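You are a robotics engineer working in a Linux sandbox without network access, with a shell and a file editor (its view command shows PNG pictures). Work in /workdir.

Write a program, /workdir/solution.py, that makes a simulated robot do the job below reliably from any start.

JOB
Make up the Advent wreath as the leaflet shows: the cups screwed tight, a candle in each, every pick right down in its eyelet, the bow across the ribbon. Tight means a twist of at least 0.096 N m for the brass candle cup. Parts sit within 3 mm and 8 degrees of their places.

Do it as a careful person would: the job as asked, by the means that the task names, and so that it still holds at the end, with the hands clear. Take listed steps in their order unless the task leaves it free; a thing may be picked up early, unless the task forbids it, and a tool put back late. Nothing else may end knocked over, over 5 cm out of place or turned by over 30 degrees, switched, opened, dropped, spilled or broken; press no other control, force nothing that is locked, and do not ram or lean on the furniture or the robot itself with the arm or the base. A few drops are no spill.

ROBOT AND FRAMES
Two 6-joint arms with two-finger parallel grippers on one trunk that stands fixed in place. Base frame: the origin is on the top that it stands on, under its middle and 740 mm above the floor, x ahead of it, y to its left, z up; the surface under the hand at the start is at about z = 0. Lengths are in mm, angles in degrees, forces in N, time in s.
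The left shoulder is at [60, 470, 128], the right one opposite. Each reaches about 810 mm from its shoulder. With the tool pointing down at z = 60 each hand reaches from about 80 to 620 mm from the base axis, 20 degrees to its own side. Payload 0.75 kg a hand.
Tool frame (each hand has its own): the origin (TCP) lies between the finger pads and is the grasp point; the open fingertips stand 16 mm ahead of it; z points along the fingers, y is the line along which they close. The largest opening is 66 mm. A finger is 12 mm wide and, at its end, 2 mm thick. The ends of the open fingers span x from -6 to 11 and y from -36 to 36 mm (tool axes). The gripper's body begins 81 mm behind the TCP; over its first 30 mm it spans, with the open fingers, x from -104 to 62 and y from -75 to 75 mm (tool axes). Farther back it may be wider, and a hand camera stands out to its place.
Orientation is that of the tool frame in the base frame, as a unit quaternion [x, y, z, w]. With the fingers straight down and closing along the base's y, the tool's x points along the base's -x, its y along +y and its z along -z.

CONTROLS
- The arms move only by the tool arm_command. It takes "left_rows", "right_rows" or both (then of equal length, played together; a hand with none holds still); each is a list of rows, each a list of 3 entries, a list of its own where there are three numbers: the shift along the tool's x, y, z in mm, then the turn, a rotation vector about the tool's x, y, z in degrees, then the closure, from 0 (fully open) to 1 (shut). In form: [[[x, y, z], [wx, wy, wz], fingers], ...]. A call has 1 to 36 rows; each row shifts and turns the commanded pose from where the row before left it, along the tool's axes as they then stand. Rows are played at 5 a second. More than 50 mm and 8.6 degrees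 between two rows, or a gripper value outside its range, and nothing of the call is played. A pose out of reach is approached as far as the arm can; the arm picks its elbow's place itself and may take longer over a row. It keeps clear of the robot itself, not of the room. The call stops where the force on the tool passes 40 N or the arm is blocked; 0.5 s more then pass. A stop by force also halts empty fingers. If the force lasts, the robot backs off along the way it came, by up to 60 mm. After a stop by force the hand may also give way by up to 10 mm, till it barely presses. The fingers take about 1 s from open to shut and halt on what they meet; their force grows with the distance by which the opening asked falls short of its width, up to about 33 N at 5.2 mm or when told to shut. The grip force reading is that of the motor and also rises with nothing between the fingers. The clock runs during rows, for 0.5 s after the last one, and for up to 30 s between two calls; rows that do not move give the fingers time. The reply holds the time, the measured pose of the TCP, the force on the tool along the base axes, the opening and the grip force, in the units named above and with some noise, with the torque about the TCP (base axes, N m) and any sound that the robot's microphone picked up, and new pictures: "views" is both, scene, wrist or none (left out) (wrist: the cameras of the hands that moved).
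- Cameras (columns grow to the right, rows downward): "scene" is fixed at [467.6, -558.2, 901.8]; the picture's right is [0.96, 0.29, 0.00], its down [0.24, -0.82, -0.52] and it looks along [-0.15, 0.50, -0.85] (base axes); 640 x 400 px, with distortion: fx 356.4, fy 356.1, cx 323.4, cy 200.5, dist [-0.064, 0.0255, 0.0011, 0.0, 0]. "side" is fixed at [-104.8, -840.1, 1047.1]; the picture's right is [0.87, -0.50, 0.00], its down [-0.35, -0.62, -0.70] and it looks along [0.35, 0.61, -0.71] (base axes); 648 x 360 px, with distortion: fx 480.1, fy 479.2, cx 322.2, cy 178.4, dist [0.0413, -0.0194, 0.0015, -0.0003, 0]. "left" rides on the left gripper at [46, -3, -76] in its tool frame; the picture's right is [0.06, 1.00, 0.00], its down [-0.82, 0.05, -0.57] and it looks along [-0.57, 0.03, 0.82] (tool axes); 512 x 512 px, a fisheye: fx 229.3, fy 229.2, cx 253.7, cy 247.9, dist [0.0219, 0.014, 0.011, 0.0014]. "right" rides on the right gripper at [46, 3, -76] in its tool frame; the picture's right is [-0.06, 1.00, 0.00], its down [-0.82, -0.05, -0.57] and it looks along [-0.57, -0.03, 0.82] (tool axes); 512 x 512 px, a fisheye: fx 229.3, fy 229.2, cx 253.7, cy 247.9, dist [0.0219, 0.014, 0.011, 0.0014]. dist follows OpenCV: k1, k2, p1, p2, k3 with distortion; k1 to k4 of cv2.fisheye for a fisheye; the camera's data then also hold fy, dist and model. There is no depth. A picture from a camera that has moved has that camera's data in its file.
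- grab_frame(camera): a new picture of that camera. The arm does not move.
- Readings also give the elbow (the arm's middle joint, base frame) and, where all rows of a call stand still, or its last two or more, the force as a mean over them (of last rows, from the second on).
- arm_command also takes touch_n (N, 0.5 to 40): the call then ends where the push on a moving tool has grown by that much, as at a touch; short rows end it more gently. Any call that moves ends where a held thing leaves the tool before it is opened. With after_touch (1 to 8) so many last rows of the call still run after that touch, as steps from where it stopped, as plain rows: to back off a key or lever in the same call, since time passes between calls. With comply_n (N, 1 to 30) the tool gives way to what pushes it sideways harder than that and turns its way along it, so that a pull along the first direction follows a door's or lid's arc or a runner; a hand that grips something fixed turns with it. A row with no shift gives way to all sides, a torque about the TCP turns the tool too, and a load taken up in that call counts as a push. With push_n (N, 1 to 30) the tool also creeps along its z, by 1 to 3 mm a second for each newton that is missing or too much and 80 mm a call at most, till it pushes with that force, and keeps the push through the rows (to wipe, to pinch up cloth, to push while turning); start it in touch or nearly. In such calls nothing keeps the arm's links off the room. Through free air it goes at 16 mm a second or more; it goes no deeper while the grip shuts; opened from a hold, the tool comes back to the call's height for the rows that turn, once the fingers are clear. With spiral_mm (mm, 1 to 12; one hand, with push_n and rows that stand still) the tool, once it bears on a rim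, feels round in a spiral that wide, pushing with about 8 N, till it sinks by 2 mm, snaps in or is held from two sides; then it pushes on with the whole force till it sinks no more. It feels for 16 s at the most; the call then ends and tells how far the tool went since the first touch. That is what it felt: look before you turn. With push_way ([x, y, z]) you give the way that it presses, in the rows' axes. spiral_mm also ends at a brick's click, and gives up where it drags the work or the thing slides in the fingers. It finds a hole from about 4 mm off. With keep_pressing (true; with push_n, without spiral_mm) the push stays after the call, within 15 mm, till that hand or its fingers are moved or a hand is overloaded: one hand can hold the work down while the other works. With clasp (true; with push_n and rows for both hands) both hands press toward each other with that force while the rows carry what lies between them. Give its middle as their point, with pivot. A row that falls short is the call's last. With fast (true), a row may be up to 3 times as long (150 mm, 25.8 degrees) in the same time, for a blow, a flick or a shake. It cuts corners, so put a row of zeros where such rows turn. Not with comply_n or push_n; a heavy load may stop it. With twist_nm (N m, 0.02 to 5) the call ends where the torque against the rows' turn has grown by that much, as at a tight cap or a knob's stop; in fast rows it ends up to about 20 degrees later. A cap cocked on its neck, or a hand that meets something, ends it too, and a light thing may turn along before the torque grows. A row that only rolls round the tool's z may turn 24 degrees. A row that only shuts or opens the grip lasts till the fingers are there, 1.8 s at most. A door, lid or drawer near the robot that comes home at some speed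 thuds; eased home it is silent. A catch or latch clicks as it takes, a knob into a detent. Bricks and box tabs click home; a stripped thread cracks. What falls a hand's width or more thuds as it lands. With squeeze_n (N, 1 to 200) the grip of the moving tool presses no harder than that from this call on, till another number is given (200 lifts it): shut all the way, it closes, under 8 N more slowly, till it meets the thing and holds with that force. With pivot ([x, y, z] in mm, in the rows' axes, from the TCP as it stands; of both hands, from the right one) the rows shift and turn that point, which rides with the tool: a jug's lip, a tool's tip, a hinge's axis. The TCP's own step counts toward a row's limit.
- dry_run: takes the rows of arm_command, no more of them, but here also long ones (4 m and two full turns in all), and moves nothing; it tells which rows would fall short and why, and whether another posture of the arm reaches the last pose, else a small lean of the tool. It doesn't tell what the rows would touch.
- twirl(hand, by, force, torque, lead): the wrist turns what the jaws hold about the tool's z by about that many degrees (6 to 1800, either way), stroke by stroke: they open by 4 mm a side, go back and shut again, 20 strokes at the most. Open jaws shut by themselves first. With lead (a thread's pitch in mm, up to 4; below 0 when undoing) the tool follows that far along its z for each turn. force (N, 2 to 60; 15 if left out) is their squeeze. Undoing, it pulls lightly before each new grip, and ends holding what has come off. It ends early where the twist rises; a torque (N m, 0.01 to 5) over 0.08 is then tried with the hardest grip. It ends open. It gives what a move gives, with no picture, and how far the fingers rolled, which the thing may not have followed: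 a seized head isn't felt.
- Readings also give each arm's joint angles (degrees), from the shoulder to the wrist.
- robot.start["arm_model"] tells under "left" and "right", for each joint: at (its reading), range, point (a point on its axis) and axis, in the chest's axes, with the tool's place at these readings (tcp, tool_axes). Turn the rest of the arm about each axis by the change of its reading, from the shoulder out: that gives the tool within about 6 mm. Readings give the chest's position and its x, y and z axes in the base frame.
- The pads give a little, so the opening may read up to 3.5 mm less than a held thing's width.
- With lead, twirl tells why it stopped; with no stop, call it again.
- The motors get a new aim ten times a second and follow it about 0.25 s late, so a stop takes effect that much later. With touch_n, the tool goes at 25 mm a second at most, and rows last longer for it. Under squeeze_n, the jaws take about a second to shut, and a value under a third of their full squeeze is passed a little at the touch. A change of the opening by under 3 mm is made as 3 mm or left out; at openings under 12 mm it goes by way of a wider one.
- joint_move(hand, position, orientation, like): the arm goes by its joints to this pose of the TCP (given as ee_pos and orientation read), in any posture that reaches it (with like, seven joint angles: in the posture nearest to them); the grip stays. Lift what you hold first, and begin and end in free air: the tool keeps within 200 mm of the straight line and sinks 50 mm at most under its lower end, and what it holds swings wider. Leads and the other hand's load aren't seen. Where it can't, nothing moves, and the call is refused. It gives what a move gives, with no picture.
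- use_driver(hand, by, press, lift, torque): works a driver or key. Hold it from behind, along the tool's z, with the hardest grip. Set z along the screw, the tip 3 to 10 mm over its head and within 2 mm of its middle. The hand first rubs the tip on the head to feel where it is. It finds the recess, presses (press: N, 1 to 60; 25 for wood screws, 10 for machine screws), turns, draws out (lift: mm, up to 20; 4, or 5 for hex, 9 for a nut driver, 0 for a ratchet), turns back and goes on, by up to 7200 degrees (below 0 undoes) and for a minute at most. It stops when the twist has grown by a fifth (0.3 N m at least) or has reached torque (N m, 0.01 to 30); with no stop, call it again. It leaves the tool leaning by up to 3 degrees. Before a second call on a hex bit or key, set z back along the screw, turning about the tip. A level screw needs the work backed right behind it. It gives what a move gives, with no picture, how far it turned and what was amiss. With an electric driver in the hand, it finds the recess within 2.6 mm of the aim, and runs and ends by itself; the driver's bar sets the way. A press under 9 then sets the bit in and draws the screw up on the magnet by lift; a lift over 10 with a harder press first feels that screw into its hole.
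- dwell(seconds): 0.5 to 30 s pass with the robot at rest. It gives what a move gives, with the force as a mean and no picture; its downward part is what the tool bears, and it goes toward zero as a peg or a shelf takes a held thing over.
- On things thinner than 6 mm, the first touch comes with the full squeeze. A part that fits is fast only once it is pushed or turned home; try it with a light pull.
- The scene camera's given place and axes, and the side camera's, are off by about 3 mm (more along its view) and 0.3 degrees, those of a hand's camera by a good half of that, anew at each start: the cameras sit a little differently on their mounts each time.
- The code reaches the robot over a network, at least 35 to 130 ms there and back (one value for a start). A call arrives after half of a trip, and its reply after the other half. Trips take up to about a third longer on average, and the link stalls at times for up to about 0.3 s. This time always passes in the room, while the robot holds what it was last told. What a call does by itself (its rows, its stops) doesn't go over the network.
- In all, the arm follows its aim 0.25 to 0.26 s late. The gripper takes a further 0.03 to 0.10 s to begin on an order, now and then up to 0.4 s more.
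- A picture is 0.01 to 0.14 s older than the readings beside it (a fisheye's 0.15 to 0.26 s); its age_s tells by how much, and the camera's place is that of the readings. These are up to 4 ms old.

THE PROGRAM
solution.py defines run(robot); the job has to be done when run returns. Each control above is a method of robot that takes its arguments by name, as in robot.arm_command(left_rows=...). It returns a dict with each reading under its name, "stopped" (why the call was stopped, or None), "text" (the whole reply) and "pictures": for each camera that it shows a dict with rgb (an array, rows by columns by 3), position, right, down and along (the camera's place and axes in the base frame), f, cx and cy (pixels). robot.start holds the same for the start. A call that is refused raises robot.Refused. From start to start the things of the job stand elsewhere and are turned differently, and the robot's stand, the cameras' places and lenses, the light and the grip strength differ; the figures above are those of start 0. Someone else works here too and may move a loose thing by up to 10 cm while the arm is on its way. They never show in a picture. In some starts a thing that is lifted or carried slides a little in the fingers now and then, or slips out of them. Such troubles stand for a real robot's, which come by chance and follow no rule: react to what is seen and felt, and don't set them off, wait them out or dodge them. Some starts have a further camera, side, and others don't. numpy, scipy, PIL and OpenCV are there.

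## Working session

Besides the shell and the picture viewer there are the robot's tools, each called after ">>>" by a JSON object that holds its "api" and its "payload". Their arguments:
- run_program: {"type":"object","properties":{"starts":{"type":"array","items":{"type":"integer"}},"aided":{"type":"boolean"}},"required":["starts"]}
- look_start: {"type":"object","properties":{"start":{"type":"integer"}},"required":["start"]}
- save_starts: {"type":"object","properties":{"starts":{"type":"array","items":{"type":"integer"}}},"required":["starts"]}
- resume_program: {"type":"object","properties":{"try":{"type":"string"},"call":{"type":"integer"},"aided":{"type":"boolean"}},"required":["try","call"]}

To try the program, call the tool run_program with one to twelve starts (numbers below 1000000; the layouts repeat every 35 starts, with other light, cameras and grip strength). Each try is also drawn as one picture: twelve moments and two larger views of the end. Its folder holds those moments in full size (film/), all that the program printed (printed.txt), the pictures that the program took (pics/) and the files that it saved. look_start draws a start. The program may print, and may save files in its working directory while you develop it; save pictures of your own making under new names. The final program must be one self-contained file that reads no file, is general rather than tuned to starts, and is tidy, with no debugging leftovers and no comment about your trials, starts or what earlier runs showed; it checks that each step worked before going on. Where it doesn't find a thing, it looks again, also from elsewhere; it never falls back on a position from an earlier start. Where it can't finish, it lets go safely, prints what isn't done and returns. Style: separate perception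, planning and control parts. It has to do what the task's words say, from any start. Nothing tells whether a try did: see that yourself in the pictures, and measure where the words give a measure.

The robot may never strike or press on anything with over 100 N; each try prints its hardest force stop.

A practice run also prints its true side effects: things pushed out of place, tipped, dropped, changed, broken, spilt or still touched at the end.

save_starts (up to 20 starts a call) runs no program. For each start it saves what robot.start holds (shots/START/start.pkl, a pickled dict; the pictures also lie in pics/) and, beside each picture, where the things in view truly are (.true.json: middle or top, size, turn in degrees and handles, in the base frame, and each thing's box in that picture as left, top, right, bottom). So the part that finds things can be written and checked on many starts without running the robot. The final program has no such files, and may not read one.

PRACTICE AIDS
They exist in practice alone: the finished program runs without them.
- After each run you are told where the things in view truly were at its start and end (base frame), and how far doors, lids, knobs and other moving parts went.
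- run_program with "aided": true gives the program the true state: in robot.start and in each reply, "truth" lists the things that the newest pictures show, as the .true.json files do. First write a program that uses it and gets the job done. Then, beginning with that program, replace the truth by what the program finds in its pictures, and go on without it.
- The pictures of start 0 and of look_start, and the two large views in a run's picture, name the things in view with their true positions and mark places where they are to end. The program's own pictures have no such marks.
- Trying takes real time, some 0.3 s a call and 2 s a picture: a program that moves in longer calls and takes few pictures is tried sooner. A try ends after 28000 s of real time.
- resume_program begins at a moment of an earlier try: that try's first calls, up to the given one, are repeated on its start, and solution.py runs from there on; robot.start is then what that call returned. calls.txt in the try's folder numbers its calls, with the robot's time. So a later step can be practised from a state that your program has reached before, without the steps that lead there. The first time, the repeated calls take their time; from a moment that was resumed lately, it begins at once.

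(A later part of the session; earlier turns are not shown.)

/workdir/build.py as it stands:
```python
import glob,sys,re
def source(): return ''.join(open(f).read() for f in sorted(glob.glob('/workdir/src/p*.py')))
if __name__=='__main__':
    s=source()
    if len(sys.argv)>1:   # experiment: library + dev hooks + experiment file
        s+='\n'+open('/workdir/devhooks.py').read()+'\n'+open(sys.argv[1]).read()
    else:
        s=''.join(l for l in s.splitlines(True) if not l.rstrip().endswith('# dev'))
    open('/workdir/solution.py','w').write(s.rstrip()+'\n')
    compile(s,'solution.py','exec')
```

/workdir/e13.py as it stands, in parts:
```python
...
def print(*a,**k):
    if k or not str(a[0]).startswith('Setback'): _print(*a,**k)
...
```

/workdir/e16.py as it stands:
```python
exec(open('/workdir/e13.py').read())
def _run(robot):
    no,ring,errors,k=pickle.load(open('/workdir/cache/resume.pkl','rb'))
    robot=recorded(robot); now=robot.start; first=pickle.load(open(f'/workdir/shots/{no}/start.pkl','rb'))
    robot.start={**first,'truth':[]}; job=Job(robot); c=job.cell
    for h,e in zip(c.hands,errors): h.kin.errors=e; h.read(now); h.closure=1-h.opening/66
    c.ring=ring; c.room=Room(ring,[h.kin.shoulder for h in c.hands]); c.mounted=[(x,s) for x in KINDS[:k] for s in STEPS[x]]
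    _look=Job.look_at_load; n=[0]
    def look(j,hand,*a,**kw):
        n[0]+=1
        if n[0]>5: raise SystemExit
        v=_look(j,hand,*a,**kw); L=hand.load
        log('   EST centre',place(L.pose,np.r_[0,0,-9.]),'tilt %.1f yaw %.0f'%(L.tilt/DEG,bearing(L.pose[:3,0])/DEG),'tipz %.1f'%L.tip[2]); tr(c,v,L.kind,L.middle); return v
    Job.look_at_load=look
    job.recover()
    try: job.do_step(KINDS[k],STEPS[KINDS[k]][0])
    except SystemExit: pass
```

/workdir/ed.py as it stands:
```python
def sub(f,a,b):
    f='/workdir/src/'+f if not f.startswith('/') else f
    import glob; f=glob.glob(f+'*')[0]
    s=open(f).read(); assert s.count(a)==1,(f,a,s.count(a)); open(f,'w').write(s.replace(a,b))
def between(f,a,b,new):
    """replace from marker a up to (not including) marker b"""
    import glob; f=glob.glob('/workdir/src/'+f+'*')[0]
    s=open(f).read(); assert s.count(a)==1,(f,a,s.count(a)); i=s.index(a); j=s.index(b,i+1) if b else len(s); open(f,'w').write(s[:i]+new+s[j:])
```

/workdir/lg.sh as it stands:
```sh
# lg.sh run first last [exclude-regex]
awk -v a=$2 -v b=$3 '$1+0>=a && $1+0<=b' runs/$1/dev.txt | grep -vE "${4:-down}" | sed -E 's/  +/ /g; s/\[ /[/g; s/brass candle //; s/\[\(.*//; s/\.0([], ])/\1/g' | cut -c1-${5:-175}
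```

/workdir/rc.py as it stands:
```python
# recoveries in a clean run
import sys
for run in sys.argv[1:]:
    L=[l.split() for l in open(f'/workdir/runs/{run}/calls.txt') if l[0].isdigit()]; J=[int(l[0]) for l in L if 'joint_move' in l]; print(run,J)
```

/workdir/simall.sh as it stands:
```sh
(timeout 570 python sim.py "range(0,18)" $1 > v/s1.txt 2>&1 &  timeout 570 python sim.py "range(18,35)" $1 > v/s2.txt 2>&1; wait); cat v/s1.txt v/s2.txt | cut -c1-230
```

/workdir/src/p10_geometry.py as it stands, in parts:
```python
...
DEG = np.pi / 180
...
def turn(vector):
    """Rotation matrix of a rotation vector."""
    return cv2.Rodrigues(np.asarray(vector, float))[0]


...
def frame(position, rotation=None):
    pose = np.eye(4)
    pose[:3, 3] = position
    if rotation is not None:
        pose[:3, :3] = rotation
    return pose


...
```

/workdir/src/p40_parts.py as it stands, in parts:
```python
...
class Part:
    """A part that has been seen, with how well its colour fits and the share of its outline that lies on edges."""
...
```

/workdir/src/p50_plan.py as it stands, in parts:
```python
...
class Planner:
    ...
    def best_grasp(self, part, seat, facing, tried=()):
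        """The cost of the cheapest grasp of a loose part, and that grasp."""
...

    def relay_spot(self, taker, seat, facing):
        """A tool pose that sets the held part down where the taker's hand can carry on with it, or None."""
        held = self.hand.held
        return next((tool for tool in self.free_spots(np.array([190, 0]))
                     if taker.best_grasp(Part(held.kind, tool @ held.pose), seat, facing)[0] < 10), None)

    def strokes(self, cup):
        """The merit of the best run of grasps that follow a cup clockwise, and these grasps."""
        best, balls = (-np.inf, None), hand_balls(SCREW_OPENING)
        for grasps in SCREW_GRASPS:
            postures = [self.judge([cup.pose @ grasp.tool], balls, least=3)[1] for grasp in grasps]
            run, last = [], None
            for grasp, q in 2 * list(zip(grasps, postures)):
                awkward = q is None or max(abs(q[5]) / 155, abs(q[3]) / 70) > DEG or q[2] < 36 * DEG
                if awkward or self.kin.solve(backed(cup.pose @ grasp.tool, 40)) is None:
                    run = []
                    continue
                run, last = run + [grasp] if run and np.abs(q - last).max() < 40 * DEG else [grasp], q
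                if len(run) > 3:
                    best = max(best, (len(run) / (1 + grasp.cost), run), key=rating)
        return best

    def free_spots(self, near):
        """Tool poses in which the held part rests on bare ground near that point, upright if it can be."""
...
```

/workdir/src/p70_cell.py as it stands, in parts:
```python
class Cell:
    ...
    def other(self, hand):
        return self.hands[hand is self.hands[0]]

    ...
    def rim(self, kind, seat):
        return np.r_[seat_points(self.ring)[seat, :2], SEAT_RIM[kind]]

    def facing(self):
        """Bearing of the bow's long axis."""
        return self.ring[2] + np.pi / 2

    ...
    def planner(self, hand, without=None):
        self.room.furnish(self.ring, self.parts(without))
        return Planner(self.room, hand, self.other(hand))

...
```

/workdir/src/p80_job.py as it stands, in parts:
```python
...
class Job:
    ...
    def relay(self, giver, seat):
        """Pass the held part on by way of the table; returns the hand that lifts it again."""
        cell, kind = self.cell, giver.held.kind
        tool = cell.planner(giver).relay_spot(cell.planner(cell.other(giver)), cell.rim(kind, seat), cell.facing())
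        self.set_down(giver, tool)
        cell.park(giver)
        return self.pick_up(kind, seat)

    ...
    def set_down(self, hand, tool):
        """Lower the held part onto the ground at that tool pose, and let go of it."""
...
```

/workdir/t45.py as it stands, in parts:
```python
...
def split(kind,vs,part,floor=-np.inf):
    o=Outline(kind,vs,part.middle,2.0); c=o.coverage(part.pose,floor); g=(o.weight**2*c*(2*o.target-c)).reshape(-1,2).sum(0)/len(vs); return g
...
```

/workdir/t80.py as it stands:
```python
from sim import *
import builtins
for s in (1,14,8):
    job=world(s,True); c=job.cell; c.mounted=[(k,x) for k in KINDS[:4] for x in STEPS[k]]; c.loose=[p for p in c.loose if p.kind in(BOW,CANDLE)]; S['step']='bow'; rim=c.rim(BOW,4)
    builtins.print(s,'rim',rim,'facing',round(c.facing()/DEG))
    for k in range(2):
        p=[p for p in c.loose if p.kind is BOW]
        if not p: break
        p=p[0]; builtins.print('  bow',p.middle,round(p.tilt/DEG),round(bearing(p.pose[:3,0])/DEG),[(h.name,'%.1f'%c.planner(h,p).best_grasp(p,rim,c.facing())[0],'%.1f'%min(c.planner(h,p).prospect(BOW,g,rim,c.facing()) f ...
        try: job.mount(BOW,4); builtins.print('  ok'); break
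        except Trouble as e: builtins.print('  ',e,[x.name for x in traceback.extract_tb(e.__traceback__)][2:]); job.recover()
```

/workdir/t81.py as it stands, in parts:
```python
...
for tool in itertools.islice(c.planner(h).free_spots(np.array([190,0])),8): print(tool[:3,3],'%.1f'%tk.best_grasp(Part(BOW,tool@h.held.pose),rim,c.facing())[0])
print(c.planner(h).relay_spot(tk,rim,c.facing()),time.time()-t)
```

```bash
cd /workdir && sh simall.sh | grep -E "^[0-9]|TROUBLE|Error|table" | awk '/^[0-9]/{printf "%s:%s ", $1,$2; next} {print}' | cut -c1-600; python t80.py | grep -v bow
```

```text
0:ok 1:ok 2:ok 3:ok 4:ok 5:ok 6:ok 7:ok 8:ok 9:ok 10:ok 11:ok 12:ok 13:ok 14:ok 15:ok 16:ok 17:ok 18:ok 19:ok 20:ok 21:ok 22:ok 23:ok 24:ok 25:ok 26:ok 27:ok 28:ok 29:ok 30:ok 31:ok 32:ok 33:ok 34:ok 
1 rim [ 361. -137.   42.] facing 1
  ok
14 rim [349.  88.  42.] facing -179
  ok
8 rim [247.   1.  42.] facing -92
  ok
```

```bash
cd /workdir && cat > up6.py <<'E'
from ed import *
between('p50','    def relay_spot(','    def strokes(','''    def relay_spot(self, taker, near, seat, facing):
        """The tool pose that sets the held part down best for the taker, also if it tips as it is let go; or None."""
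        held = self.hand.held

        def cost(tool):
            poses = [tool @ frame(0 * X, turn(Y * lean * DEG)) @ held.pose for lean in (0, 35, -35)]
            return sum(min(taker.best_grasp(Part(held.kind, pose), seat, facing)[0], 25) for pose in poses)

        return min(itertools.islice(self.free_spots(near), 30), key=cost, default=None)

''')
sub('p80','''        tool = cell.planner(giver).relay_spot(cell.planner(cell.other(giver)), cell.rim(kind, seat), cell.facing())
        self.set_down(giver, tool)
''','''        taker = cell.planner(cell.other(giver))
        self.set_down(giver, cell.planner(giver).relay_spot(taker, cell.ring, cell.rim(kind, seat), cell.facing()))
''')
E
PYTHONPATH=. python up6.py; sed -i 's/relay_spot(tk,rim/relay_spot(tk,c.ring,rim/' t81.py; python t81.py | tail -4; python t80.py | grep -v bow; python build.py e16.py
```

```text
[[ -0.4  -0.9  -0.1 280.3]
 [ -0.9   0.4  -0.2   2.6]
 [  0.2   0.   -1.   48.9]
 [  0.    0.    0.    1. ]] 0.5903997421264648
1 rim [ 361. -137.   42.] facing 1
  ok
14 rim [349.  88.  42.] facing -179
  ok
8 rim [247.   1.  42.] facing -92
  ok
```

>>> {"api": "resume_program", "payload": {"try": "036_start243", "call": 1140, "aided": true}}

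```text
start 243: the program ran to its end; ended at 2060 s after 118 calls; force stops 0; side effects: none; picture: runs/042_start243/film.png
truly, at the start (base frame, mm): fir ring middle [278.0, 0.0, 32.0], turned -180.0 degrees; advent candle middle [427.0, 197.0, 63.0], turned -88.0 degrees; advent candle middle [425.0, 257.0, 63.0], turned -88.0 degrees; advent candle middle [423.0, 317.0, 63.0], turned -88.0 degrees; advent candle middle [421.0, 377.0, 63.0], turned -88.0 degrees; red bauble pick middle [417.0, -173.0, 40.0], turned -88.0 degrees; pine cone pick middle [419.0, -253.0, 45.0], turned -88.0 degrees; gold bauble pick middle [383.0, -348.0, 38.0], turned -2.0 degrees; gold bauble pick middle [327.0, -175.0, 40.0], turned -88.0 degrees; red bauble pick middle [329.0, -255.0, 40.0], turned -88.0 degrees; pine cone pick middle [332.0, -335.0, 45.0], turned -88.0 degrees; stiff bow pick middle [234.0, -290.0, 28.0], turned -111.0 degrees; brass candle cup middle [345.0, 188.0, 28.0], turned -93.0 degrees; brass candle cup middle [313.0, 276.0, 28.0], turned 85.0 degrees; brass candle cup middle [147.0, 206.0, 17.0], turned -130.0 degrees; brass candle cup middle [216.0, 396.0, 28.0], turned 108.0 degrees
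truly, at the end (base frame, mm): fir ring middle [278.0, 1.0, 32.0], turned 176.0 degrees; advent candle middle [427.0, 197.0, 63.0], turned -88.0 degrees; advent candle middle [425.0, 257.0, 63.0], turned -88.0 degrees; advent candle middle [423.0, 317.0, 63.0], turned -88.0 degrees; advent candle middle [422.0, 377.0, 63.0], turned -88.0 degrees; red bauble pick middle [189.0, 35.0, 52.0], turned -32.0 degrees; pine cone pick middle [185.0, -15.0, 57.0], turned -24.0 degrees; gold bauble pick middle [296.0, -90.0, 52.0], turned 3.0 degrees; gold bauble pick middle [247.0, -86.0, 52.0], turned -75.0 degrees; red bauble pick middle [371.0, 21.0, 52.0], turned -45.0 degrees; pine cone pick middle [368.0, -28.0, 57.0], turned -36.0 degrees; stiff bow pick middle [285.0, 98.0, 44.0], turned -5.0 degrees; brass candle cup middle [216.0, 75.0, 60.0], turned -112.0 degrees; brass candle cup middle [340.0, -69.0, 60.0], turned 46.0 degrees; brass candle cup middle [206.0, -59.0, 60.0], turned -139.0 degrees; brass candle cup middle [350.0, 65.0, 60.0], turned -157.0 degrees
```

```bash
cd /workdir; sh lg.sh $(ls runs | grep start243 | tail -1) 58 230 "down|survey|press" 130; python build.py; awk 'length>120' solution.py; diff solution_v2.py solution.py | grep '^>' | cut -c3-
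```

```text
59 1969 handover to table
80 2008 way up 179.336181640625
80 2008 examine bow [278.8 14.4 41.5] T0 q0.90
80 2008 TRUE stiff bow pick [275, 14, 30] yaw -115 tilt 0 [12, 48] 
80 2008 grasp left cost 0.6 1 0.0
83 2016 hover bow [277.9 13.5 41. ] T0 q0.96
88 2022 at [0.2 -0. 0.1]
89 2024 closed l [278.1 13.8 50.8] F [0.2 0.2 1.1] op 14 22.3 
93 2033 held moved [-0.1 0.4 0.2 0. -1. 0. ] tip [-0.8 0.4 37.2] op 14 0.67 0.71 0.31
93 2033 held bow [-0.3 0.4 10.2] T179 q1.00
93 2033 EST centre [283.3 169.5 85. ] tilt 1 yaw 178 tipz 67.0
93 2033 TRUE stiff bow pick [280, 169, 84] yaw -2 tilt 0 [66, 102] 
95 2036 seat not found []
97 2038 seat 4 [4] [287.8 98.9 45. ] ring [280.7 4.1 85.8]
112 2053 poke 0 [0.4 -0.2 -14.9] end [0.2 -0.6] [-0.7 2.9 14.3] 14.0
113 2053 TRUE stiff bow pick [285, 98, 44] yaw -5 tilt 1 [26, 62] 
118 2060 done bow [287.6 98.3 55.9] T0 q0.70
118 2060 seated? [-0.2 -0.6 2.9] [0.4 -0.6 1.2] askew 0 False
118 2060 TRUE stiff bow pick [285, 98, 44] yaw -5 tilt 0 [26, 62] 
    course = [(5, 4.5, 26.5), (17, 8.1, 23.7), (26, 10.7, 18.8), (32, 12.6, 20.6), (34, 13, 27)]
KNOT = np.r_[box((-5, 5), (-4.8, 4.8), (19, 35)), box((-5, 5), (-6.8, 6.8), (21.5, 32.5))]
    support = 0 if lying or kind in (CUP, BOW) else MAT_Z
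def right_way_up(bow, views):
    """The bow or its upturned twin: both fill the same outline but for the stem, so the stem alone decides."""
    outline = Outline(BOW, views, bow.middle, 1.0, 4)
    pose = max((bow.pose, bow.pose @ frame(0 * X, turn(np.pi * X))), key=outline.gain)
    return bow if pose is bow.pose else measure(BOW, views, pose, ANY_WAY)


    best = max(rivals, key=lambda part: part.on_edges - 0.04 * (part.tilt > 3 * DEG), default=None)
    return right_way_up(best, views) if best and best.kind is BOW else best
def entry_height(misses):
    """Height from a seat's rim below which a stem or a candle is inside; the misses tell where the rim truly is."""
    return np.clip(np.median([miss[2] for miss in misses] or [0.0]) - 7, -7, -3.5)


        chance *= 1 - 0.9 * 0.99 ** age * np.exp(-(np.linalg.norm((grid - miss)[..., :2], axis=2) / 1.15) ** 4)
    PASSING_COST = 15

            held = Part(kind, inverse(grasp.tool))
            cost = self.PASSING_COST if grasp.passing else self.seating(held, seat, facing)[0]
    def serves(self, kind, seat, facing):
        """Whether any grasp lets this hand put that kind of part into the seat."""
        return any(self.prospect(kind, grasp, seat, facing) < self.PASSING_COST for grasp in GRASPS[kind])

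    def relay_spot(self, taker, near, seat, facing):
        """The tool pose that sets the held part down best for the taker, also if it tips as it is let go; or None."""
        held = self.hand.held

        def cost(tool):
            poses = [tool @ frame(0 * X, turn(Y * lean * DEG)) @ held.pose for lean in (0, 35, -35)]
            return sum(min(taker.best_grasp(Part(held.kind, pose), seat, facing)[0], 25) for pose in poses)

        return min(itertools.islice(self.free_spots(near), 30), key=cost, default=None)

    def free_spots(self, near):
        """Tool poses in which the held part rests on bare ground near that point, upright if it can be."""
        held = self.hand.held
        for shift in sorted(itertools.product(steps, steps), key=norm):
            spot = np.r_[near[:2] + shift, 0]
                leaving, _ = self.judge([shifted(tool, 60 * UP)], balls, least=18)
                if leaving + self.judge([shifted(tool, 30 * UP), tool], balls, least=-3)[0] < np.inf:
                    yield tool
                    break
    def _raised(self, q, least):
        """Postures that are drawn back and up from this one, with at least that clearance."""
        return [other for other in raised if other is not None and self.clearance(other) > least]
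        for margin, least in ((14, 12), (7, 12), (3, -2)):
            raised = self._raised(self.hand.q, least) + self._raised(goal, least)
            nodes = np.array([self.hand.q, goal, self.hand.rest_posture, *raised])
            lengths = cdist(nodes, nodes, "cityblock", w=(6, 5, 4, 1.5, 2, 0.8)) + 0.3
    def withdraw(self):
        """Draw back along the fingers, or upward where that is out of reach."""
        back = -45 * self.pose[:3, 2]
        self.shift(35 * UP if self.kin.solve(shifted(self.pose, back), self.q) is None else back)

STEM_GRIP = 10  # an opening below this holds a pick by its stem
        if giver.opening > STEM_GRIP:  # The fingers hide a pick that they hold by its stem.
    def relay(self, giver, seat):
        """Pass the held part on by way of the table; returns the hand that lifts it again."""
        cell, kind = self.cell, giver.held.kind
        taker = cell.planner(cell.other(giver))
        self.set_down(giver, cell.planner(giver).relay_spot(taker, cell.ring, cell.rim(kind, seat), cell.facing()))
        cell.park(giver)
        return self.pick_up(kind, seat)

    def pass_on(self, giver, seat, passes):
        """Get the part, which has been passed that often in vain, into the other hand; returns the hand that holds it.

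        A pick that is held by its head can only be taken by its stem, and must then come back.
        """
        cell, kind = self.cell, giver.held.kind
        if kind.has_stem and giver.opening > STEM_GRIP:
            if passes > 1 or not cell.planner(giver, seat).serves(kind, cell.rim(kind, seat), cell.facing()):
                return self.relay(giver, seat)
        return self.hand_over(giver, seat)

    def set_down(self, hand, tool):
        """Lower the held part onto the ground at that tool pose, and let go of it."""
        if tool is None:
            raise Trouble(f"there is no room to put the {hand.held.kind.name} down")
        self.cell.travel(hand, hand.posture(shifted(tool, 30 * UP)))
        hand.touch_down(tool, np.zeros(3), 15)
        self.cell.loose.append(hand.load)
        hand.let_go(hand.opening + 16)

        inside = -np.inf if kind is CUP else entry_height(misses)
            inside = max(inside, miss[2] - 2.7) if kind is CUP else entry_height(misses)
            # A touch that went that deep was no miss after all.
            misses[:] = [miss for miss in misses if kind is CUP or miss[2] > inside]
        cell, kind, misses, passes = self.cell, hand.held.kind, [], 0
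                hand, misses, passes = self.pass_on(hand, seat, passes), [], passes + 1
            facing, passes = cell.facing(), 0
        hand.withdraw()
    def empty(self, hand):
            self.set_down(hand, next(self.cell.planner(hand).free_spots(hand.pose[:3, 3]), None))
        else:
            hand.let_go(hand.opening + 16)
            self.empty(hand)
                self.empty(hand)
```

```bash
cd /workdir && python build.py && cp solution.py solution_v3.py && cp -r src src_v3 && grep -c "truth\|pickle\|# dev" solution.py
```

```text
0
```

>>> {"api": "run_program", "payload": {"starts": [250,251,253,254,259,263,267,268,275,278]}}

```text
start 250: the program ran to its end; ended at 2311 s after 1422 calls; force stops 0; side effects: none; picture: runs/043_start250/film.png
truly, at the start (base frame, mm): fir ring middle [382.0, 22.0, 32.0], turned -85.0 degrees; advent candle middle [448.0, 209.0, 63.0], turned -85.0 degrees; advent candle middle [443.0, 268.0, 63.0], turned -85.0 degrees; advent candle middle [437.0, 328.0, 63.0], turned -85.0 degrees; advent candle middle [432.0, 388.0, 63.0], turned -85.0 degrees; red bauble pick middle [461.0, -162.0, 40.0], turned -85.0 degrees; pine cone pick middle [468.0, -241.0, 45.0], turned -85.0 degrees; gold bauble pick middle [476.0, -321.0, 40.0], turned -85.0 degrees; gold bauble pick middle [372.0, -170.0, 40.0], turned -85.0 degrees; red bauble pick middle [379.0, -250.0, 40.0], turned -85.0 degrees; pine cone pick middle [419.0, -302.0, 43.0], turned 11.0 degrees; stiff bow pick middle [238.0, -264.0, 24.0], turned 10.0 degrees; brass candle cup middle [323.0, 199.0, 28.0], turned 26.0 degrees; brass candle cup middle [314.0, 320.0, 28.0], turned 106.0 degrees; brass candle cup middle [220.0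, 247.0, 28.0], turned 94.0 degrees; brass candle cup middle [230.0, 424.0, 17.0], turned -1.0 degrees
truly, at the end (base frame, mm): fir ring middle [377.0, 17.0, 32.0], turned -88.0 degrees; advent candle middle [310.0, -53.0, 107.0], turned -142.0 degrees; advent candle middle [445.0, -48.0, 107.0], turned -137.0 degrees; advent candle middle [440.0, 87.0, 107.0], turned -131.0 degrees; advent candle middle [305.0, 81.0, 107.0], turned -122.0 degrees; red bauble pick middle [354.0, -76.0, 52.0], turned -121.0 degrees; pine cone pick middle [403.0, -74.0, 57.0], turned -61.0 degrees; gold bauble pick middle [466.0, 45.0, 52.0], turned -43.0 degrees; red bauble pick middle [347.0, 107.0, 52.0], turned -85.0 degrees; pine cone pick middle [396.0, 110.0, 57.0], turned -5.0 degrees; stiff bow pick middle [280.0, 13.0, 44.0], turned -89.0 degrees; brass candle cup middle [310.0, -53.0, 60.0], turned 0.0 degrees; brass candle cup middle [440.0, 86.0, 60.0], turned 85.0 degrees; brass candle cup middle [445.0, -48.0, 60.0], turned 69.0 degrees; brass candle cup middle [305.0, 81.0, 60.0], turned -50.0 degrees; red t-shirt middle [237.0, -719.0, 22.0], its own corners (two of the hem, then the upper outer ends) [[189.0, -747.0, 3.0], [240.0, -713.0, 2.0], [275.0, -778.0, 1.0], [183.0, -609.0, 2.0]], the middle of its top edge [279.0, -680.0, 2.0], 22% lying open
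The wreath is made up.

start 251: the program ran to its end; ended at 2784 s after 1599 calls; force stops 0; side effects: none; picture: runs/043_start251/film.png
truly, at the start (base frame, mm): fir ring middle [382.0, -31.0, 32.0], turned -90.0 degrees; advent candle middle [466.0, 149.0, 63.0], turned -90.0 degrees; advent candle middle [467.0, 209.0, 63.0], turned -90.0 degrees; advent candle middle [467.0, 269.0, 63.0], turned -90.0 degrees; advent candle middle [468.0, 329.0, 63.0], turned -90.0 degrees; red bauble pick middle [444.0, -221.0, 40.0], turned -90.0 degrees; pine cone pick middle [474.0, -283.0, 43.0], turned 99.0 degrees; gold bauble pick middle [443.0, -381.0, 40.0], turned -90.0 degrees; gold bauble pick middle [354.0, -220.0, 40.0], turned -90.0 degrees; red bauble pick middle [353.0, -300.0, 40.0], turned -90.0 degrees; pine cone pick middle [386.0, -388.0, 43.0], turned 135.0 degrees; stiff bow pick middle [184.0, -263.0, 14.0], turned 91.0 degrees; brass candle cup middle [381.0, 158.0, 28.0], turned -87.0 degrees; brass candle cup middle [393.0, 298.0, 28.0], turned 128.0 degrees; brass candle cup middle [251.0, 202.0, 28.0], turned 57.0 degrees; brass candle cup middle [264.0, 322.0, 28.0], turned 133.0 degrees
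truly, at the end (base frame, mm): fir ring middle [383.0, -33.0, 32.0], turned -90.0 degrees; advent candle middle [314.0, -101.0, 107.0], turned -132.0 degrees; advent candle middle [448.0, -100.0, 107.0], turned 141.0 degrees; advent candle middle [448.0, 34.0, 107.0], turned -124.0 degrees; advent candle middle [314.0, 34.0, 107.0], turned -134.0 degrees; red bauble pick middle [357.0, -125.0, 52.0], turned -67.0 degrees; pine cone pick middle [406.0, -125.0, 57.0], turned 124.0 degrees; gold bauble pick middle [473.0, -8.0, 52.0], turned -32.0 degrees; gold bauble pick middle [473.0, -57.0, 52.0], turned -96.0 degrees; red bauble pick middle [356.0, 58.0, 52.0], turned -103.0 degrees; pine cone pick middle [406.0, 59.0, 57.0], turned 152.0 degrees; stiff bow pick middle [286.0, -33.0, 44.0], turned 90.0 degrees; brass candle cup middle [314.0, -100.0, 60.0], turned -123.0 degrees; brass candle cup middle [448.0, 34.0, 60.0], turned 127.0 degrees; brass candle cup middle [448.0, -100.0, 60.0], turned 15.0 degrees; brass candle cup middle [314.0, 34.0, 60.0], turned 96.0 degrees
Setback: the bow is not between the fingers.
Setback: the right hand meets something on its way.
Setback: the bow is not between the fingers.
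Setback: the right hand meets something on its way.
The wreath is made up.

start 253: the program ran to its end; ended at 2261 s after 1423 calls; force stops 0; side effects: none; picture: runs/043_start253/film.png
truly, at the start (base frame, mm): fir ring middle [342.0, -2.0, 32.0], turned -92.0 degrees; advent candle middle [430.0, 176.0, 63.0], turned -92.0 degrees; advent candle middle [432.0, 236.0, 63.0], turned -92.0 degrees; advent candle middle [433.0, 296.0, 63.0], turned -92.0 degrees; advent candle middle [435.0, 356.0, 63.0], turned -92.0 degrees; red bauble pick middle [400.0, -194.0, 40.0], turned -92.0 degrees; pine cone pick middle [398.0, -274.0, 45.0], turned -92.0 degrees; gold bauble pick middle [396.0, -354.0, 40.0], turned -92.0 degrees; gold bauble pick middle [289.0, -184.0, 39.0], turned 179.0 degrees; red bauble pick middle [308.0, -271.0, 40.0], turned -92.0 degrees; pine cone pick middle [352.0, -347.0, 26.0], turned 94.0 degrees; stiff bow pick middle [128.0, -220.0, 18.0], turned -136.0 degrees; brass candle cup middle [351.0, 195.0, 28.0], turned 163.0 degrees; brass candle cup middle [338.0, 283.0, 28.0], turned -92.0 degrees; brass candle cup middle [139.0, 214.0, 16.0], turned 144.0 degrees; brass candle cup middle [172.0, 382.0, 28.0], turned 133.0 degrees
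truly, at the end (base frame, mm): fir ring middle [341.0, -12.0, 32.0], turned -95.0 degrees; advent candle middle [267.0, -74.0, 107.0], turned -148.0 degrees; advent candle middle [400.0, -85.0, 107.0], turned -158.0 degrees; advent candle middle [411.0, 49.0, 107.0], turned -120.0 degrees; advent candle middle [277.0, 60.0, 107.0], turned -135.0 degrees; red bauble pick middle [307.0, -101.0, 52.0], turned -65.0 degrees; pine cone pick middle [356.0, -106.0, 57.0], turned -63.0 degrees; gold bauble pick middle [433.0, 5.0, 52.0], turned -49.0 degrees; gold bauble pick middle [429.0, -44.0, 52.0], turned -107.0 degrees; red bauble pick middle [322.0, 81.0, 52.0], turned -104.0 degrees; pine cone pick middle [371.0, 78.0, 57.0], turned 149.0 degrees; stiff bow pick middle [244.0, -4.0, 44.0], turned -94.0 degrees; brass candle cup middle [266.0, -74.0, 60.0], turned 133.0 degrees; brass candle cup middle [400.0, -85.0, 60.0], turned -100.0 degrees; brass candle cup middle [411.0, 49.0, 60.0], turned 175.0 degrees; brass candle cup middle [278.0, 60.0, 60.0], turned 46.0 degrees
The wreath is made up.

start 254: the program ran to its end; ended at 2490 s after 1539 calls; force stops 0; side effects: none; picture: runs/043_start254/film.png
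truly, at the start (base frame, mm): fir ring middle [380.0, -51.0, 32.0], turned -89.0 degrees; advent candle middle [458.0, 131.0, 63.0], turned -89.0 degrees; advent candle middle [456.0, 191.0, 63.0], turned -89.0 degrees; advent candle middle [455.0, 251.0, 63.0], turned -89.0 degrees; advent candle middle [453.0, 311.0, 63.0], turned -89.0 degrees; red bauble pick middle [469.0, -261.0, 39.0], turned 18.0 degrees; pine cone pick middle [449.0, -319.0, 45.0], turned -89.0 degrees; gold bauble pick middle [451.0, -399.0, 40.0], turned -89.0 degrees; gold bauble pick middle [357.0, -241.0, 40.0], turned -89.0 degrees; red bauble pick middle [359.0, -321.0, 40.0], turned -89.0 degrees; pine cone pick middle [361.0, -401.0, 45.0], turned -89.0 degrees; stiff bow pick middle [198.0, -322.0, 19.0], turned 6.0 degrees; brass candle cup middle [387.0, 157.0, 28.0], turned 25.0 degrees; brass candle cup middle [345.0, 288.0, 28.0], turned 132.0 degrees; brass candle cup middle [260.0, 152.0, 28.0], turned -69.0 degrees; brass candle cup middle [264.0, 271.0, 28.0], turned -89.0 degrees
truly, at the end (base frame, mm): fir ring middle [377.0, -54.0, 32.0], turned -87.0 degrees; advent candle middle [311.0, -125.0, 107.0], turned -155.0 degrees; advent candle middle [445.0, -117.0, 107.0], turned 151.0 degrees; advent candle middle [438.0, 17.0, 107.0], turned -134.0 degrees; advent candle middle [303.0, 9.0, 107.0], turned -129.0 degrees; red bauble pick middle [345.0, 36.0, 52.0], turned 143.0 degrees; pine cone pick middle [405.0, -144.0, 57.0], turned -68.0 degrees; gold bauble pick middle [465.0, -24.0, 52.0], turned -13.0 degrees; gold bauble pick middle [467.0, -73.0, 52.0], turned -78.0 degrees; red bauble pick middle [356.0, -147.0, 52.0], turned -48.0 degrees; pine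 cone pick middle [394.0, 39.0, 57.0], turned -62.0 degrees; stiff bow pick middle [280.0, -60.0, 44.0], turned -87.0 degrees; brass candle cup middle [312.0, -125.0, 60.0], turned -14.0 degrees; brass candle cup middle [438.0, 17.0, 60.0], turned 101.0 degrees; brass candle cup middle [446.0, -117.0, 60.0], turned -96.0 degrees; brass candle cup middle [304.0, 9.0, 60.0], turned -104.0 degrees
The wreath is made up.

start 259: the program ran to its end; ended at 2493 s after 1474 calls; force stops 0; side effects: none; picture: runs/043_start259/film.png
truly, at the start (base frame, mm): fir ring middle [351.0, -7.0, 32.0], turned -179.0 degrees; advent candle middle [442.0, 195.0, 63.0], turned -91.0 degrees; advent candle middle [443.0, 255.0, 63.0], turned -91.0 degrees; advent candle middle [444.0, 315.0, 63.0], turned -91.0 degrees; advent candle middle [445.0, 375.0, 63.0], turned -91.0 degrees; red bauble pick middle [451.0, -202.0, 38.0], turned -3.0 degrees; pine cone pick middle [415.0, -255.0, 45.0], turned -91.0 degrees; gold bauble pick middle [403.0, -358.0, 38.0], turned -46.0 degrees; gold bauble pick middle [326.0, -174.0, 40.0], turned -91.0 degrees; red bauble pick middle [325.0, -254.0, 40.0], turned -91.0 degrees; pine cone pick middle [293.0, -313.0, 43.0], turned 0.0 degrees; stiff bow pick middle [109.0, -267.0, 18.0], turned -94.0 degrees; brass candle cup middle [380.0, 190.0, 28.0], turned 45.0 degrees; brass candle cup middle [335.0, 346.0, 28.0], turned 4.0 degrees; brass candle cup middle [278.0, 234.0, 28.0], turned -11.0 degrees; brass candle cup middle [251.0, 334.0, 28.0], turned 74.0 degrees
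truly, at the end (base frame, mm): fir ring middle [353.0, -11.0, 32.0], turned -179.0 degrees; advent candle middle [285.0, 58.0, 107.0], turned -146.0 degrees; advent candle middle [287.0, -77.0, 107.0], turned -157.0 degrees; advent candle middle [421.0, -75.0, 107.0], turned -136.0 degrees; advent candle middle [419.0, 60.0, 107.0], turned -122.0 degrees; red bauble pick middle [261.0, 15.0, 52.0], turned 59.0 degrees; pine cone pick middle [261.0, -34.0, 57.0], turned -97.0 degrees; gold bauble pick middle [378.0, -100.0, 52.0], turned -61.0 degrees; gold bauble pick middle [329.0, -100.0, 52.0], turned -64.0 degrees; red bauble pick middle [445.0, 17.0, 52.0], turned -32.0 degrees; pine cone pick middle [445.0, -32.0, 57.0], turned 27.0 degrees; stiff bow pick middle [352.0, 87.0, 44.0], turned -179.0 degrees; brass candle cup middle [285.0, 58.0, 60.0], turned 24.0 degrees; brass candle cup middle [421.0, -75.0, 60.0], turned -56.0 degrees; brass candle cup middle [286.0, -76.0, 60.0], turned -27.0 degrees; brass candle cup middle [419.0, 60.0, 60.0], turned 59.0 degrees
Setback: the left arm stopped in row 4 (left hand): the held thing left the tool; the commanded pose is now the measured one.
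The wreath is made up.

start 263: the program ran to its end; ended at 2226 s after 1418 calls; force stops 0; side effects: none; picture: runs/043_start263/film.png
truly, at the start (base frame, mm): fir ring middle [360.0, -60.0, 32.0], turned -87.0 degrees; advent candle middle [435.0, 123.0, 63.0], turned -87.0 degrees; advent candle middle [432.0, 183.0, 63.0], turned -87.0 degrees; advent candle middle [430.0, 243.0, 63.0], turned -87.0 degrees; advent candle middle [427.0, 303.0, 63.0], turned -87.0 degrees; red bauble pick middle [461.0, -247.0, 38.0], turned -150.0 degrees; pine cone pick middle [562.0, -361.0, 14.0], turned 60.0 degrees; gold bauble pick middle [408.0, -427.0, 38.0], turned 156.0 degrees; gold bauble pick middle [341.0, -251.0, 40.0], turned -87.0 degrees; red bauble pick middle [345.0, -331.0, 40.0], turned -87.0 degrees; pine cone pick middle [348.0, -411.0, 45.0], turned -87.0 degrees; stiff bow pick middle [183.0, -336.0, 18.0], turned -78.0 degrees; brass candle cup middle [332.0, 131.0, 28.0], turned -31.0 degrees; brass candle cup middle [374.0, 267.0, 28.0], turned -120.0 degrees; brass candle cup middle [205.0, 172.0, 28.0], turned 84.0 degrees; brass candle cup middle [231.0, 319.0, 28.0], turned 96.0 degrees
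truly, at the end (base frame, mm): fir ring middle [363.0, -58.0, 32.0], turned -90.0 degrees; advent candle middle [293.0, -126.0, 107.0], turned -162.0 degrees; advent candle middle [427.0, -125.0, 107.0], turned 151.0 degrees; advent candle middle [427.0, 9.0, 107.0], turned -127.0 degrees; advent candle middle [293.0, 9.0, 107.0], turned -115.0 degrees; red bauble pick middle [336.0, -150.0, 52.0], turned -123.0 degrees; pine cone pick middle [385.0, 34.0, 57.0], turned -130.0 degrees; gold bauble pick middle [452.0, -33.0, 52.0], turned -143.0 degrees; gold bauble pick middle [452.0, -82.0, 52.0], turned -69.0 degrees; red bauble pick middle [336.0, 34.0, 52.0], turned -52.0 degrees; pine cone pick middle [385.0, -150.0, 57.0], turned -33.0 degrees; stiff bow pick middle [266.0, -58.0, 44.0], turned -90.0 degrees; brass candle cup middle [293.0, -125.0, 60.0], turned -66.0 degrees; brass candle cup middle [427.0, 9.0, 60.0], turned -157.0 degrees; brass candle cup middle [428.0, -125.0, 60.0], turned 59.0 degrees; brass candle cup middle [293.0, 9.0, 60.0], turned 66.0 degrees
The wreath is made up.

start 267: the program ran to its end; ended at 2326 s after 1452 calls; force stops 0; side effects: none; picture: runs/043_start267/film.png
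truly, at the start (base frame, mm): fir ring middle [362.0, -1.0, 32.0], turned -89.0 degrees; advent candle middle [442.0, 180.0, 63.0], turned -89.0 degrees; advent candle middle [441.0, 240.0, 63.0], turned -89.0 degrees; advent candle middle [440.0, 300.0, 63.0], turned -89.0 degrees; advent candle middle [440.0, 360.0, 63.0], turned -89.0 degrees; red bauble pick middle [428.0, -190.0, 40.0], turned -89.0 degrees; pine cone pick middle [429.0, -270.0, 45.0], turned -89.0 degrees; gold bauble pick middle [408.0, -374.0, 38.0], turned 64.0 degrees; gold bauble pick middle [338.0, -192.0, 40.0], turned -89.0 degrees; red bauble pick middle [304.0, -243.0, 38.0], turned -174.0 degrees; pine cone pick middle [321.0, -360.0, 44.0], turned -50.0 degrees; stiff bow pick middle [250.0, -161.0, 30.0], turned 170.0 degrees; brass candle cup middle [347.0, 198.0, 28.0], turned -89.0 degrees; brass candle cup middle [380.0, 284.0, 28.0], turned 112.0 degrees; brass candle cup middle [253.0, 211.0, 28.0], turned 152.0 degrees; brass candle cup middle [191.0, 380.0, 28.0], turned -162.0 degrees
truly, at the end (base frame, mm): fir ring middle [363.0, -8.0, 32.0], turned -90.0 degrees; advent candle middle [293.0, -76.0, 107.0], turned -144.0 degrees; advent candle middle [428.0, -75.0, 107.0], turned 142.0 degrees; advent candle middle [427.0, 59.0, 107.0], turned -131.0 degrees; advent candle middle [293.0, 58.0, 107.0], turned -122.0 degrees; red bauble pick middle [336.0, -100.0, 52.0], turned -57.0 degrees; pine cone pick middle [386.0, -100.0, 57.0], turned -65.0 degrees; gold bauble pick middle [452.0, 17.0, 52.0], turned 138.0 degrees; gold bauble pick middle [453.0, -32.0, 52.0], turned -90.0 degrees; red bauble pick middle [335.0, 83.0, 52.0], turned -154.0 degrees;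 pine cone pick middle [384.0, 84.0, 57.0], turned -32.0 degrees; stiff bow pick middle [265.0, -9.0, 44.0], turned 91.0 degrees; brass candle cup middle [294.0, -76.0, 60.0], turned -109.0 degrees; brass candle cup middle [427.0, 59.0, 60.0], turned 89.0 degrees; brass candle cup middle [428.0, -75.0, 60.0], turned 113.0 degrees; brass candle cup middle [293.0, 58.0, 60.0], turned 156.0 degrees
The wreath is made up.

start 268: the program ran to its end; ended at 2680 s after 1597 calls; force stops 0; side effects: none; picture: runs/043_start268/film.png
truly, at the start (base frame, mm): fir ring middle [364.0, -42.0, 32.0], turned -92.0 degrees; advent candle middle [453.0, 135.0, 63.0], turned -92.0 degrees; advent candle middle [455.0, 195.0, 63.0], turned -92.0 degrees; advent candle middle [457.0, 255.0, 63.0], turned -92.0 degrees; advent candle middle [459.0, 315.0, 63.0], turned -92.0 degrees; red bauble pick middle [434.0, -213.0, 39.0], turned 137.0 degrees; pine cone pick middle [453.0, -284.0, 43.0], turned 137.0 degrees; gold bauble pick middle [439.0, -395.0, 38.0], turned -14.0 degrees; gold bauble pick middle [330.0, -231.0, 40.0], turned -92.0 degrees; red bauble pick middle [327.0, -311.0, 40.0], turned -92.0 degrees; pine cone pick middle [286.0, -404.0, 43.0], turned -133.0 degrees; stiff bow pick middle [187.0, -268.0, 20.0], turned 19.0 degrees; brass candle cup middle [330.0, 174.0, 28.0], turned 122.0 degrees; brass candle cup middle [352.0, 257.0, 28.0], turned 58.0 degrees; brass candle cup middle [172.0, 194.0, 20.0], turned -139.0 degrees; brass candle cup middle [245.0, 341.0, 28.0], turned -133.0 degrees
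truly, at the end (base frame, mm): fir ring middle [357.0, -39.0, 32.0], turned -90.0 degrees; advent candle middle [288.0, -107.0, 107.0], turned -160.0 degrees; advent candle middle [423.0, -106.0, 107.0], turned 149.0 degrees; advent candle middle [422.0, 28.0, 107.0], turned -127.0 degrees; advent candle middle [288.0, 28.0, 107.0], turned -135.0 degrees; red bauble pick middle [332.0, -131.0, 52.0], turned 179.0 degrees; pine cone pick middle [381.0, -131.0, 57.0], turned 159.0 degrees; gold bauble pick middle [447.0, -14.0, 52.0], turned 45.0 degrees; gold bauble pick middle [447.0, -63.0, 52.0], turned -65.0 degrees; red bauble pick middle [330.0, 52.0, 52.0], turned -110.0 degrees; pine cone pick middle [380.0, 53.0, 57.0], turned 164.0 degrees; stiff bow pick middle [260.0, -40.0, 44.0], turned -89.0 degrees; brass candle cup middle [289.0, -107.0, 60.0], turned 97.0 degrees; brass candle cup middle [423.0, -106.0, 60.0], turned -17.0 degrees; brass candle cup middle [422.0, 28.0, 60.0], turned -46.0 degrees; brass candle cup middle [288.0, 28.0, 60.0], turned -162.0 degrees
Setback: the cup does not sit right.
Setback: the right hand meets something on its way.
Setback: the right hand meets something on its way.
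The wreath is made up.

start 275: the program ran to its end; ended at 2395 s after 1495 calls; force stops 0; side effects: none; picture: runs/043_start275/film.png
truly, at the start (base frame, mm): fir ring middle [370.0, -59.0, 32.0], turned -89.0 degrees; advent candle middle [450.0, 122.0, 63.0], turned -89.0 degrees; advent candle middle [449.0, 182.0, 63.0], turned -89.0 degrees; advent candle middle [448.0, 242.0, 63.0], turned -89.0 degrees; advent candle middle [447.0, 302.0, 63.0], turned -89.0 degrees; red bauble pick middle [436.0, -248.0, 40.0], turned -89.0 degrees; pine cone pick middle [437.0, -328.0, 45.0], turned -89.0 degrees; gold bauble pick middle [437.0, -433.0, 38.0], turned -57.0 degrees; gold bauble pick middle [301.0, -236.0, 38.0], turned 118.0 degrees; red bauble pick middle [347.0, -329.0, 40.0], turned -89.0 degrees; pine cone pick middle [348.0, -409.0, 45.0], turned -89.0 degrees; stiff bow pick middle [166.0, -343.0, 18.0], turned -161.0 degrees; brass candle cup middle [354.0, 141.0, 28.0], turned -89.0 degrees; brass candle cup middle [380.0, 216.0, 28.0], turned -155.0 degrees; brass candle cup middle [198.0, 170.0, 28.0], turned -113.0 degrees; brass candle cup middle [254.0, 311.0, 28.0], turned 56.0 degrees
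truly, at the end (base frame, mm): fir ring middle [367.0, -51.0, 32.0], turned -91.0 degrees; advent candle middle [297.0, -117.0, 107.0], turned -138.0 degrees; advent candle middle [431.0, -119.0, 107.0], turned 152.0 degrees; advent candle middle [433.0, 16.0, 107.0], turned -125.0 degrees; advent candle middle [299.0, 18.0, 107.0], turned -118.0 degrees; red bauble pick middle [339.0, -142.0, 52.0], turned -71.0 degrees; pine cone pick middle [387.0, -142.0, 57.0], turned -62.0 degrees; gold bauble pick middle [457.0, -27.0, 52.0], turned 4.0 degrees; gold bauble pick middle [456.0, -77.0, 52.0], turned 134.0 degrees; red bauble pick middle [342.0, 42.0, 52.0], turned -92.0 degrees; pine cone pick middle [391.0, 41.0, 57.0], turned -104.0 degrees; stiff bow pick middle [270.0, -49.0, 44.0], turned -89.0 degrees; brass candle cup middle [296.0, -117.0, 60.0], turned -129.0 degrees; brass candle cup middle [431.0, -119.0, 60.0], turned 105.0 degrees; brass candle cup middle [433.0, 15.0, 60.0], turned -99.0 degrees; brass candle cup middle [299.0, 18.0, 60.0], turned 38.0 degrees
The wreath is made up.

start 278: the program ran to its end; ended at 2142 s after 1359 calls; force stops 0; side effects: none; picture: runs/043_start278/film.png
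truly, at the start (base frame, mm): fir ring middle [278.0, 0.0, 32.0], turned -180.0 degrees; advent candle middle [427.0, 197.0, 63.0], turned -88.0 degrees; advent candle middle [425.0, 257.0, 63.0], turned -88.0 degrees; advent candle middle [423.0, 317.0, 63.0], turned -88.0 degrees; advent candle middle [421.0, 377.0, 63.0], turned -88.0 degrees; red bauble pick middle [417.0, -173.0, 40.0], turned -88.0 degrees; pine cone pick middle [419.0, -253.0, 45.0], turned -88.0 degrees; gold bauble pick middle [383.0, -348.0, 38.0], turned -2.0 degrees; gold bauble pick middle [327.0, -175.0, 40.0], turned -88.0 degrees; red bauble pick middle [329.0, -255.0, 40.0], turned -88.0 degrees; pine cone pick middle [332.0, -335.0, 45.0], turned -88.0 degrees; stiff bow pick middle [234.0, -290.0, 28.0], turned -111.0 degrees; brass candle cup middle [345.0, 188.0, 28.0], turned -93.0 degrees; brass candle cup middle [313.0, 276.0, 28.0], turned 85.0 degrees; brass candle cup middle [147.0, 206.0, 17.0], turned -130.0 degrees; brass candle cup middle [216.0, 396.0, 28.0], turned 108.0 degrees
truly, at the end (base frame, mm): fir ring middle [279.0, -4.0, 32.0], turned -179.0 degrees; advent candle middle [211.0, 64.0, 107.0], turned -158.0 degrees; advent candle middle [213.0, -70.0, 107.0], turned -150.0 degrees; advent candle middle [347.0, -68.0, 107.0], turned -146.0 degrees; advent candle middle [345.0, 66.0, 107.0], turned -122.0 degrees; red bauble pick middle [187.0, 21.0, 52.0], turned -36.0 degrees; pine cone pick middle [188.0, -28.0, 57.0], turned -94.0 degrees; gold bauble pick middle [305.0, -93.0, 52.0], turned -17.0 degrees; gold bauble pick middle [256.0, -94.0, 52.0], turned -74.0 degrees; red bauble pick middle [371.0, 24.0, 52.0], turned -45.0 degrees; pine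 cone pick middle [371.0, -25.0, 57.0], turned -38.0 degrees; stiff bow pick middle [278.0, 93.0, 44.0], turned 1.0 degrees; brass candle cup middle [211.0, 64.0, 60.0], turned -129.0 degrees; brass candle cup middle [347.0, -68.0, 60.0], turned 80.0 degrees; brass candle cup middle [213.0, -70.0, 60.0], turned -132.0 degrees; brass candle cup middle [345.0, 66.0, 60.0], turned -147.0 degrees
The wreath is made up.
```

```bash
cd /workdir && cmp solution.py solution_v3.py && python rc.py 043_start250 043_start259 043_start268 043_start251; python - <<'E'
import os,cv2
im=cv2.imread('runs/043_start250/film.png'); cv2.imwrite('v/a.png',im[600:])
for r in ('043_start250','043_start259','043_start268'):
    N=sorted((int(f.split('_')[0]),f.split('_')[1][0]) for f in os.listdir(f'runs/{r}/pics') if f.endswith('t.json'))
    if r.endswith('250'): print(r,*[f'{n}{h}' for n,h in N if 950<n<1160]); continue
    for i in range(40,len(N)-15):
        if ''.join(h for _,h in N[i:i+15])=='l'*8+'r'*7 and N[i+14][0]-N[i][0]<45: print(r,*[f'{n}{h}' for n,h in N[i-7:i+2]])
E
```

```text
043_start250 [1, 2, 1416, 1420]
043_start259 [1, 2, 253, 257, 1203, 1217, 1468, 1472]
043_start268 [1, 2, 294, 298, 1091, 1095, 1265, 1269, 1591, 1595]
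043_start251 [1, 2, 1128, 1132, 1185, 1189, 1242, 1246, 1299, 1303, 1593, 1597]
043_start250 953r 955r 977r 979r 981r 984r 986r 988r 992r 1002r 1004r 1016r 1018r 1052r 1054r 1080l 1082l 1084l 1088r 1090r 1092r 1095r 1106r 1108r 1149r 1151r 1154r 1157r 1159r
043_start259 179l 214l 245l 271l 274l 277l 280l 302l 304l
043_start259 1358l 1361l 1371l 1373l 1398l 1401l 1403l 1405l 1407l
043_start268 270l 281l 283l 323l 327r 329r 333r 344l 346l
043_start268 1132r 1134r 1136r 1140r 1142r 1144r 1147r 1164l 1166l
043_start268 1306l 1308l 1311l 1315r 1318r 1321r 1325r 1341l 1343l
```

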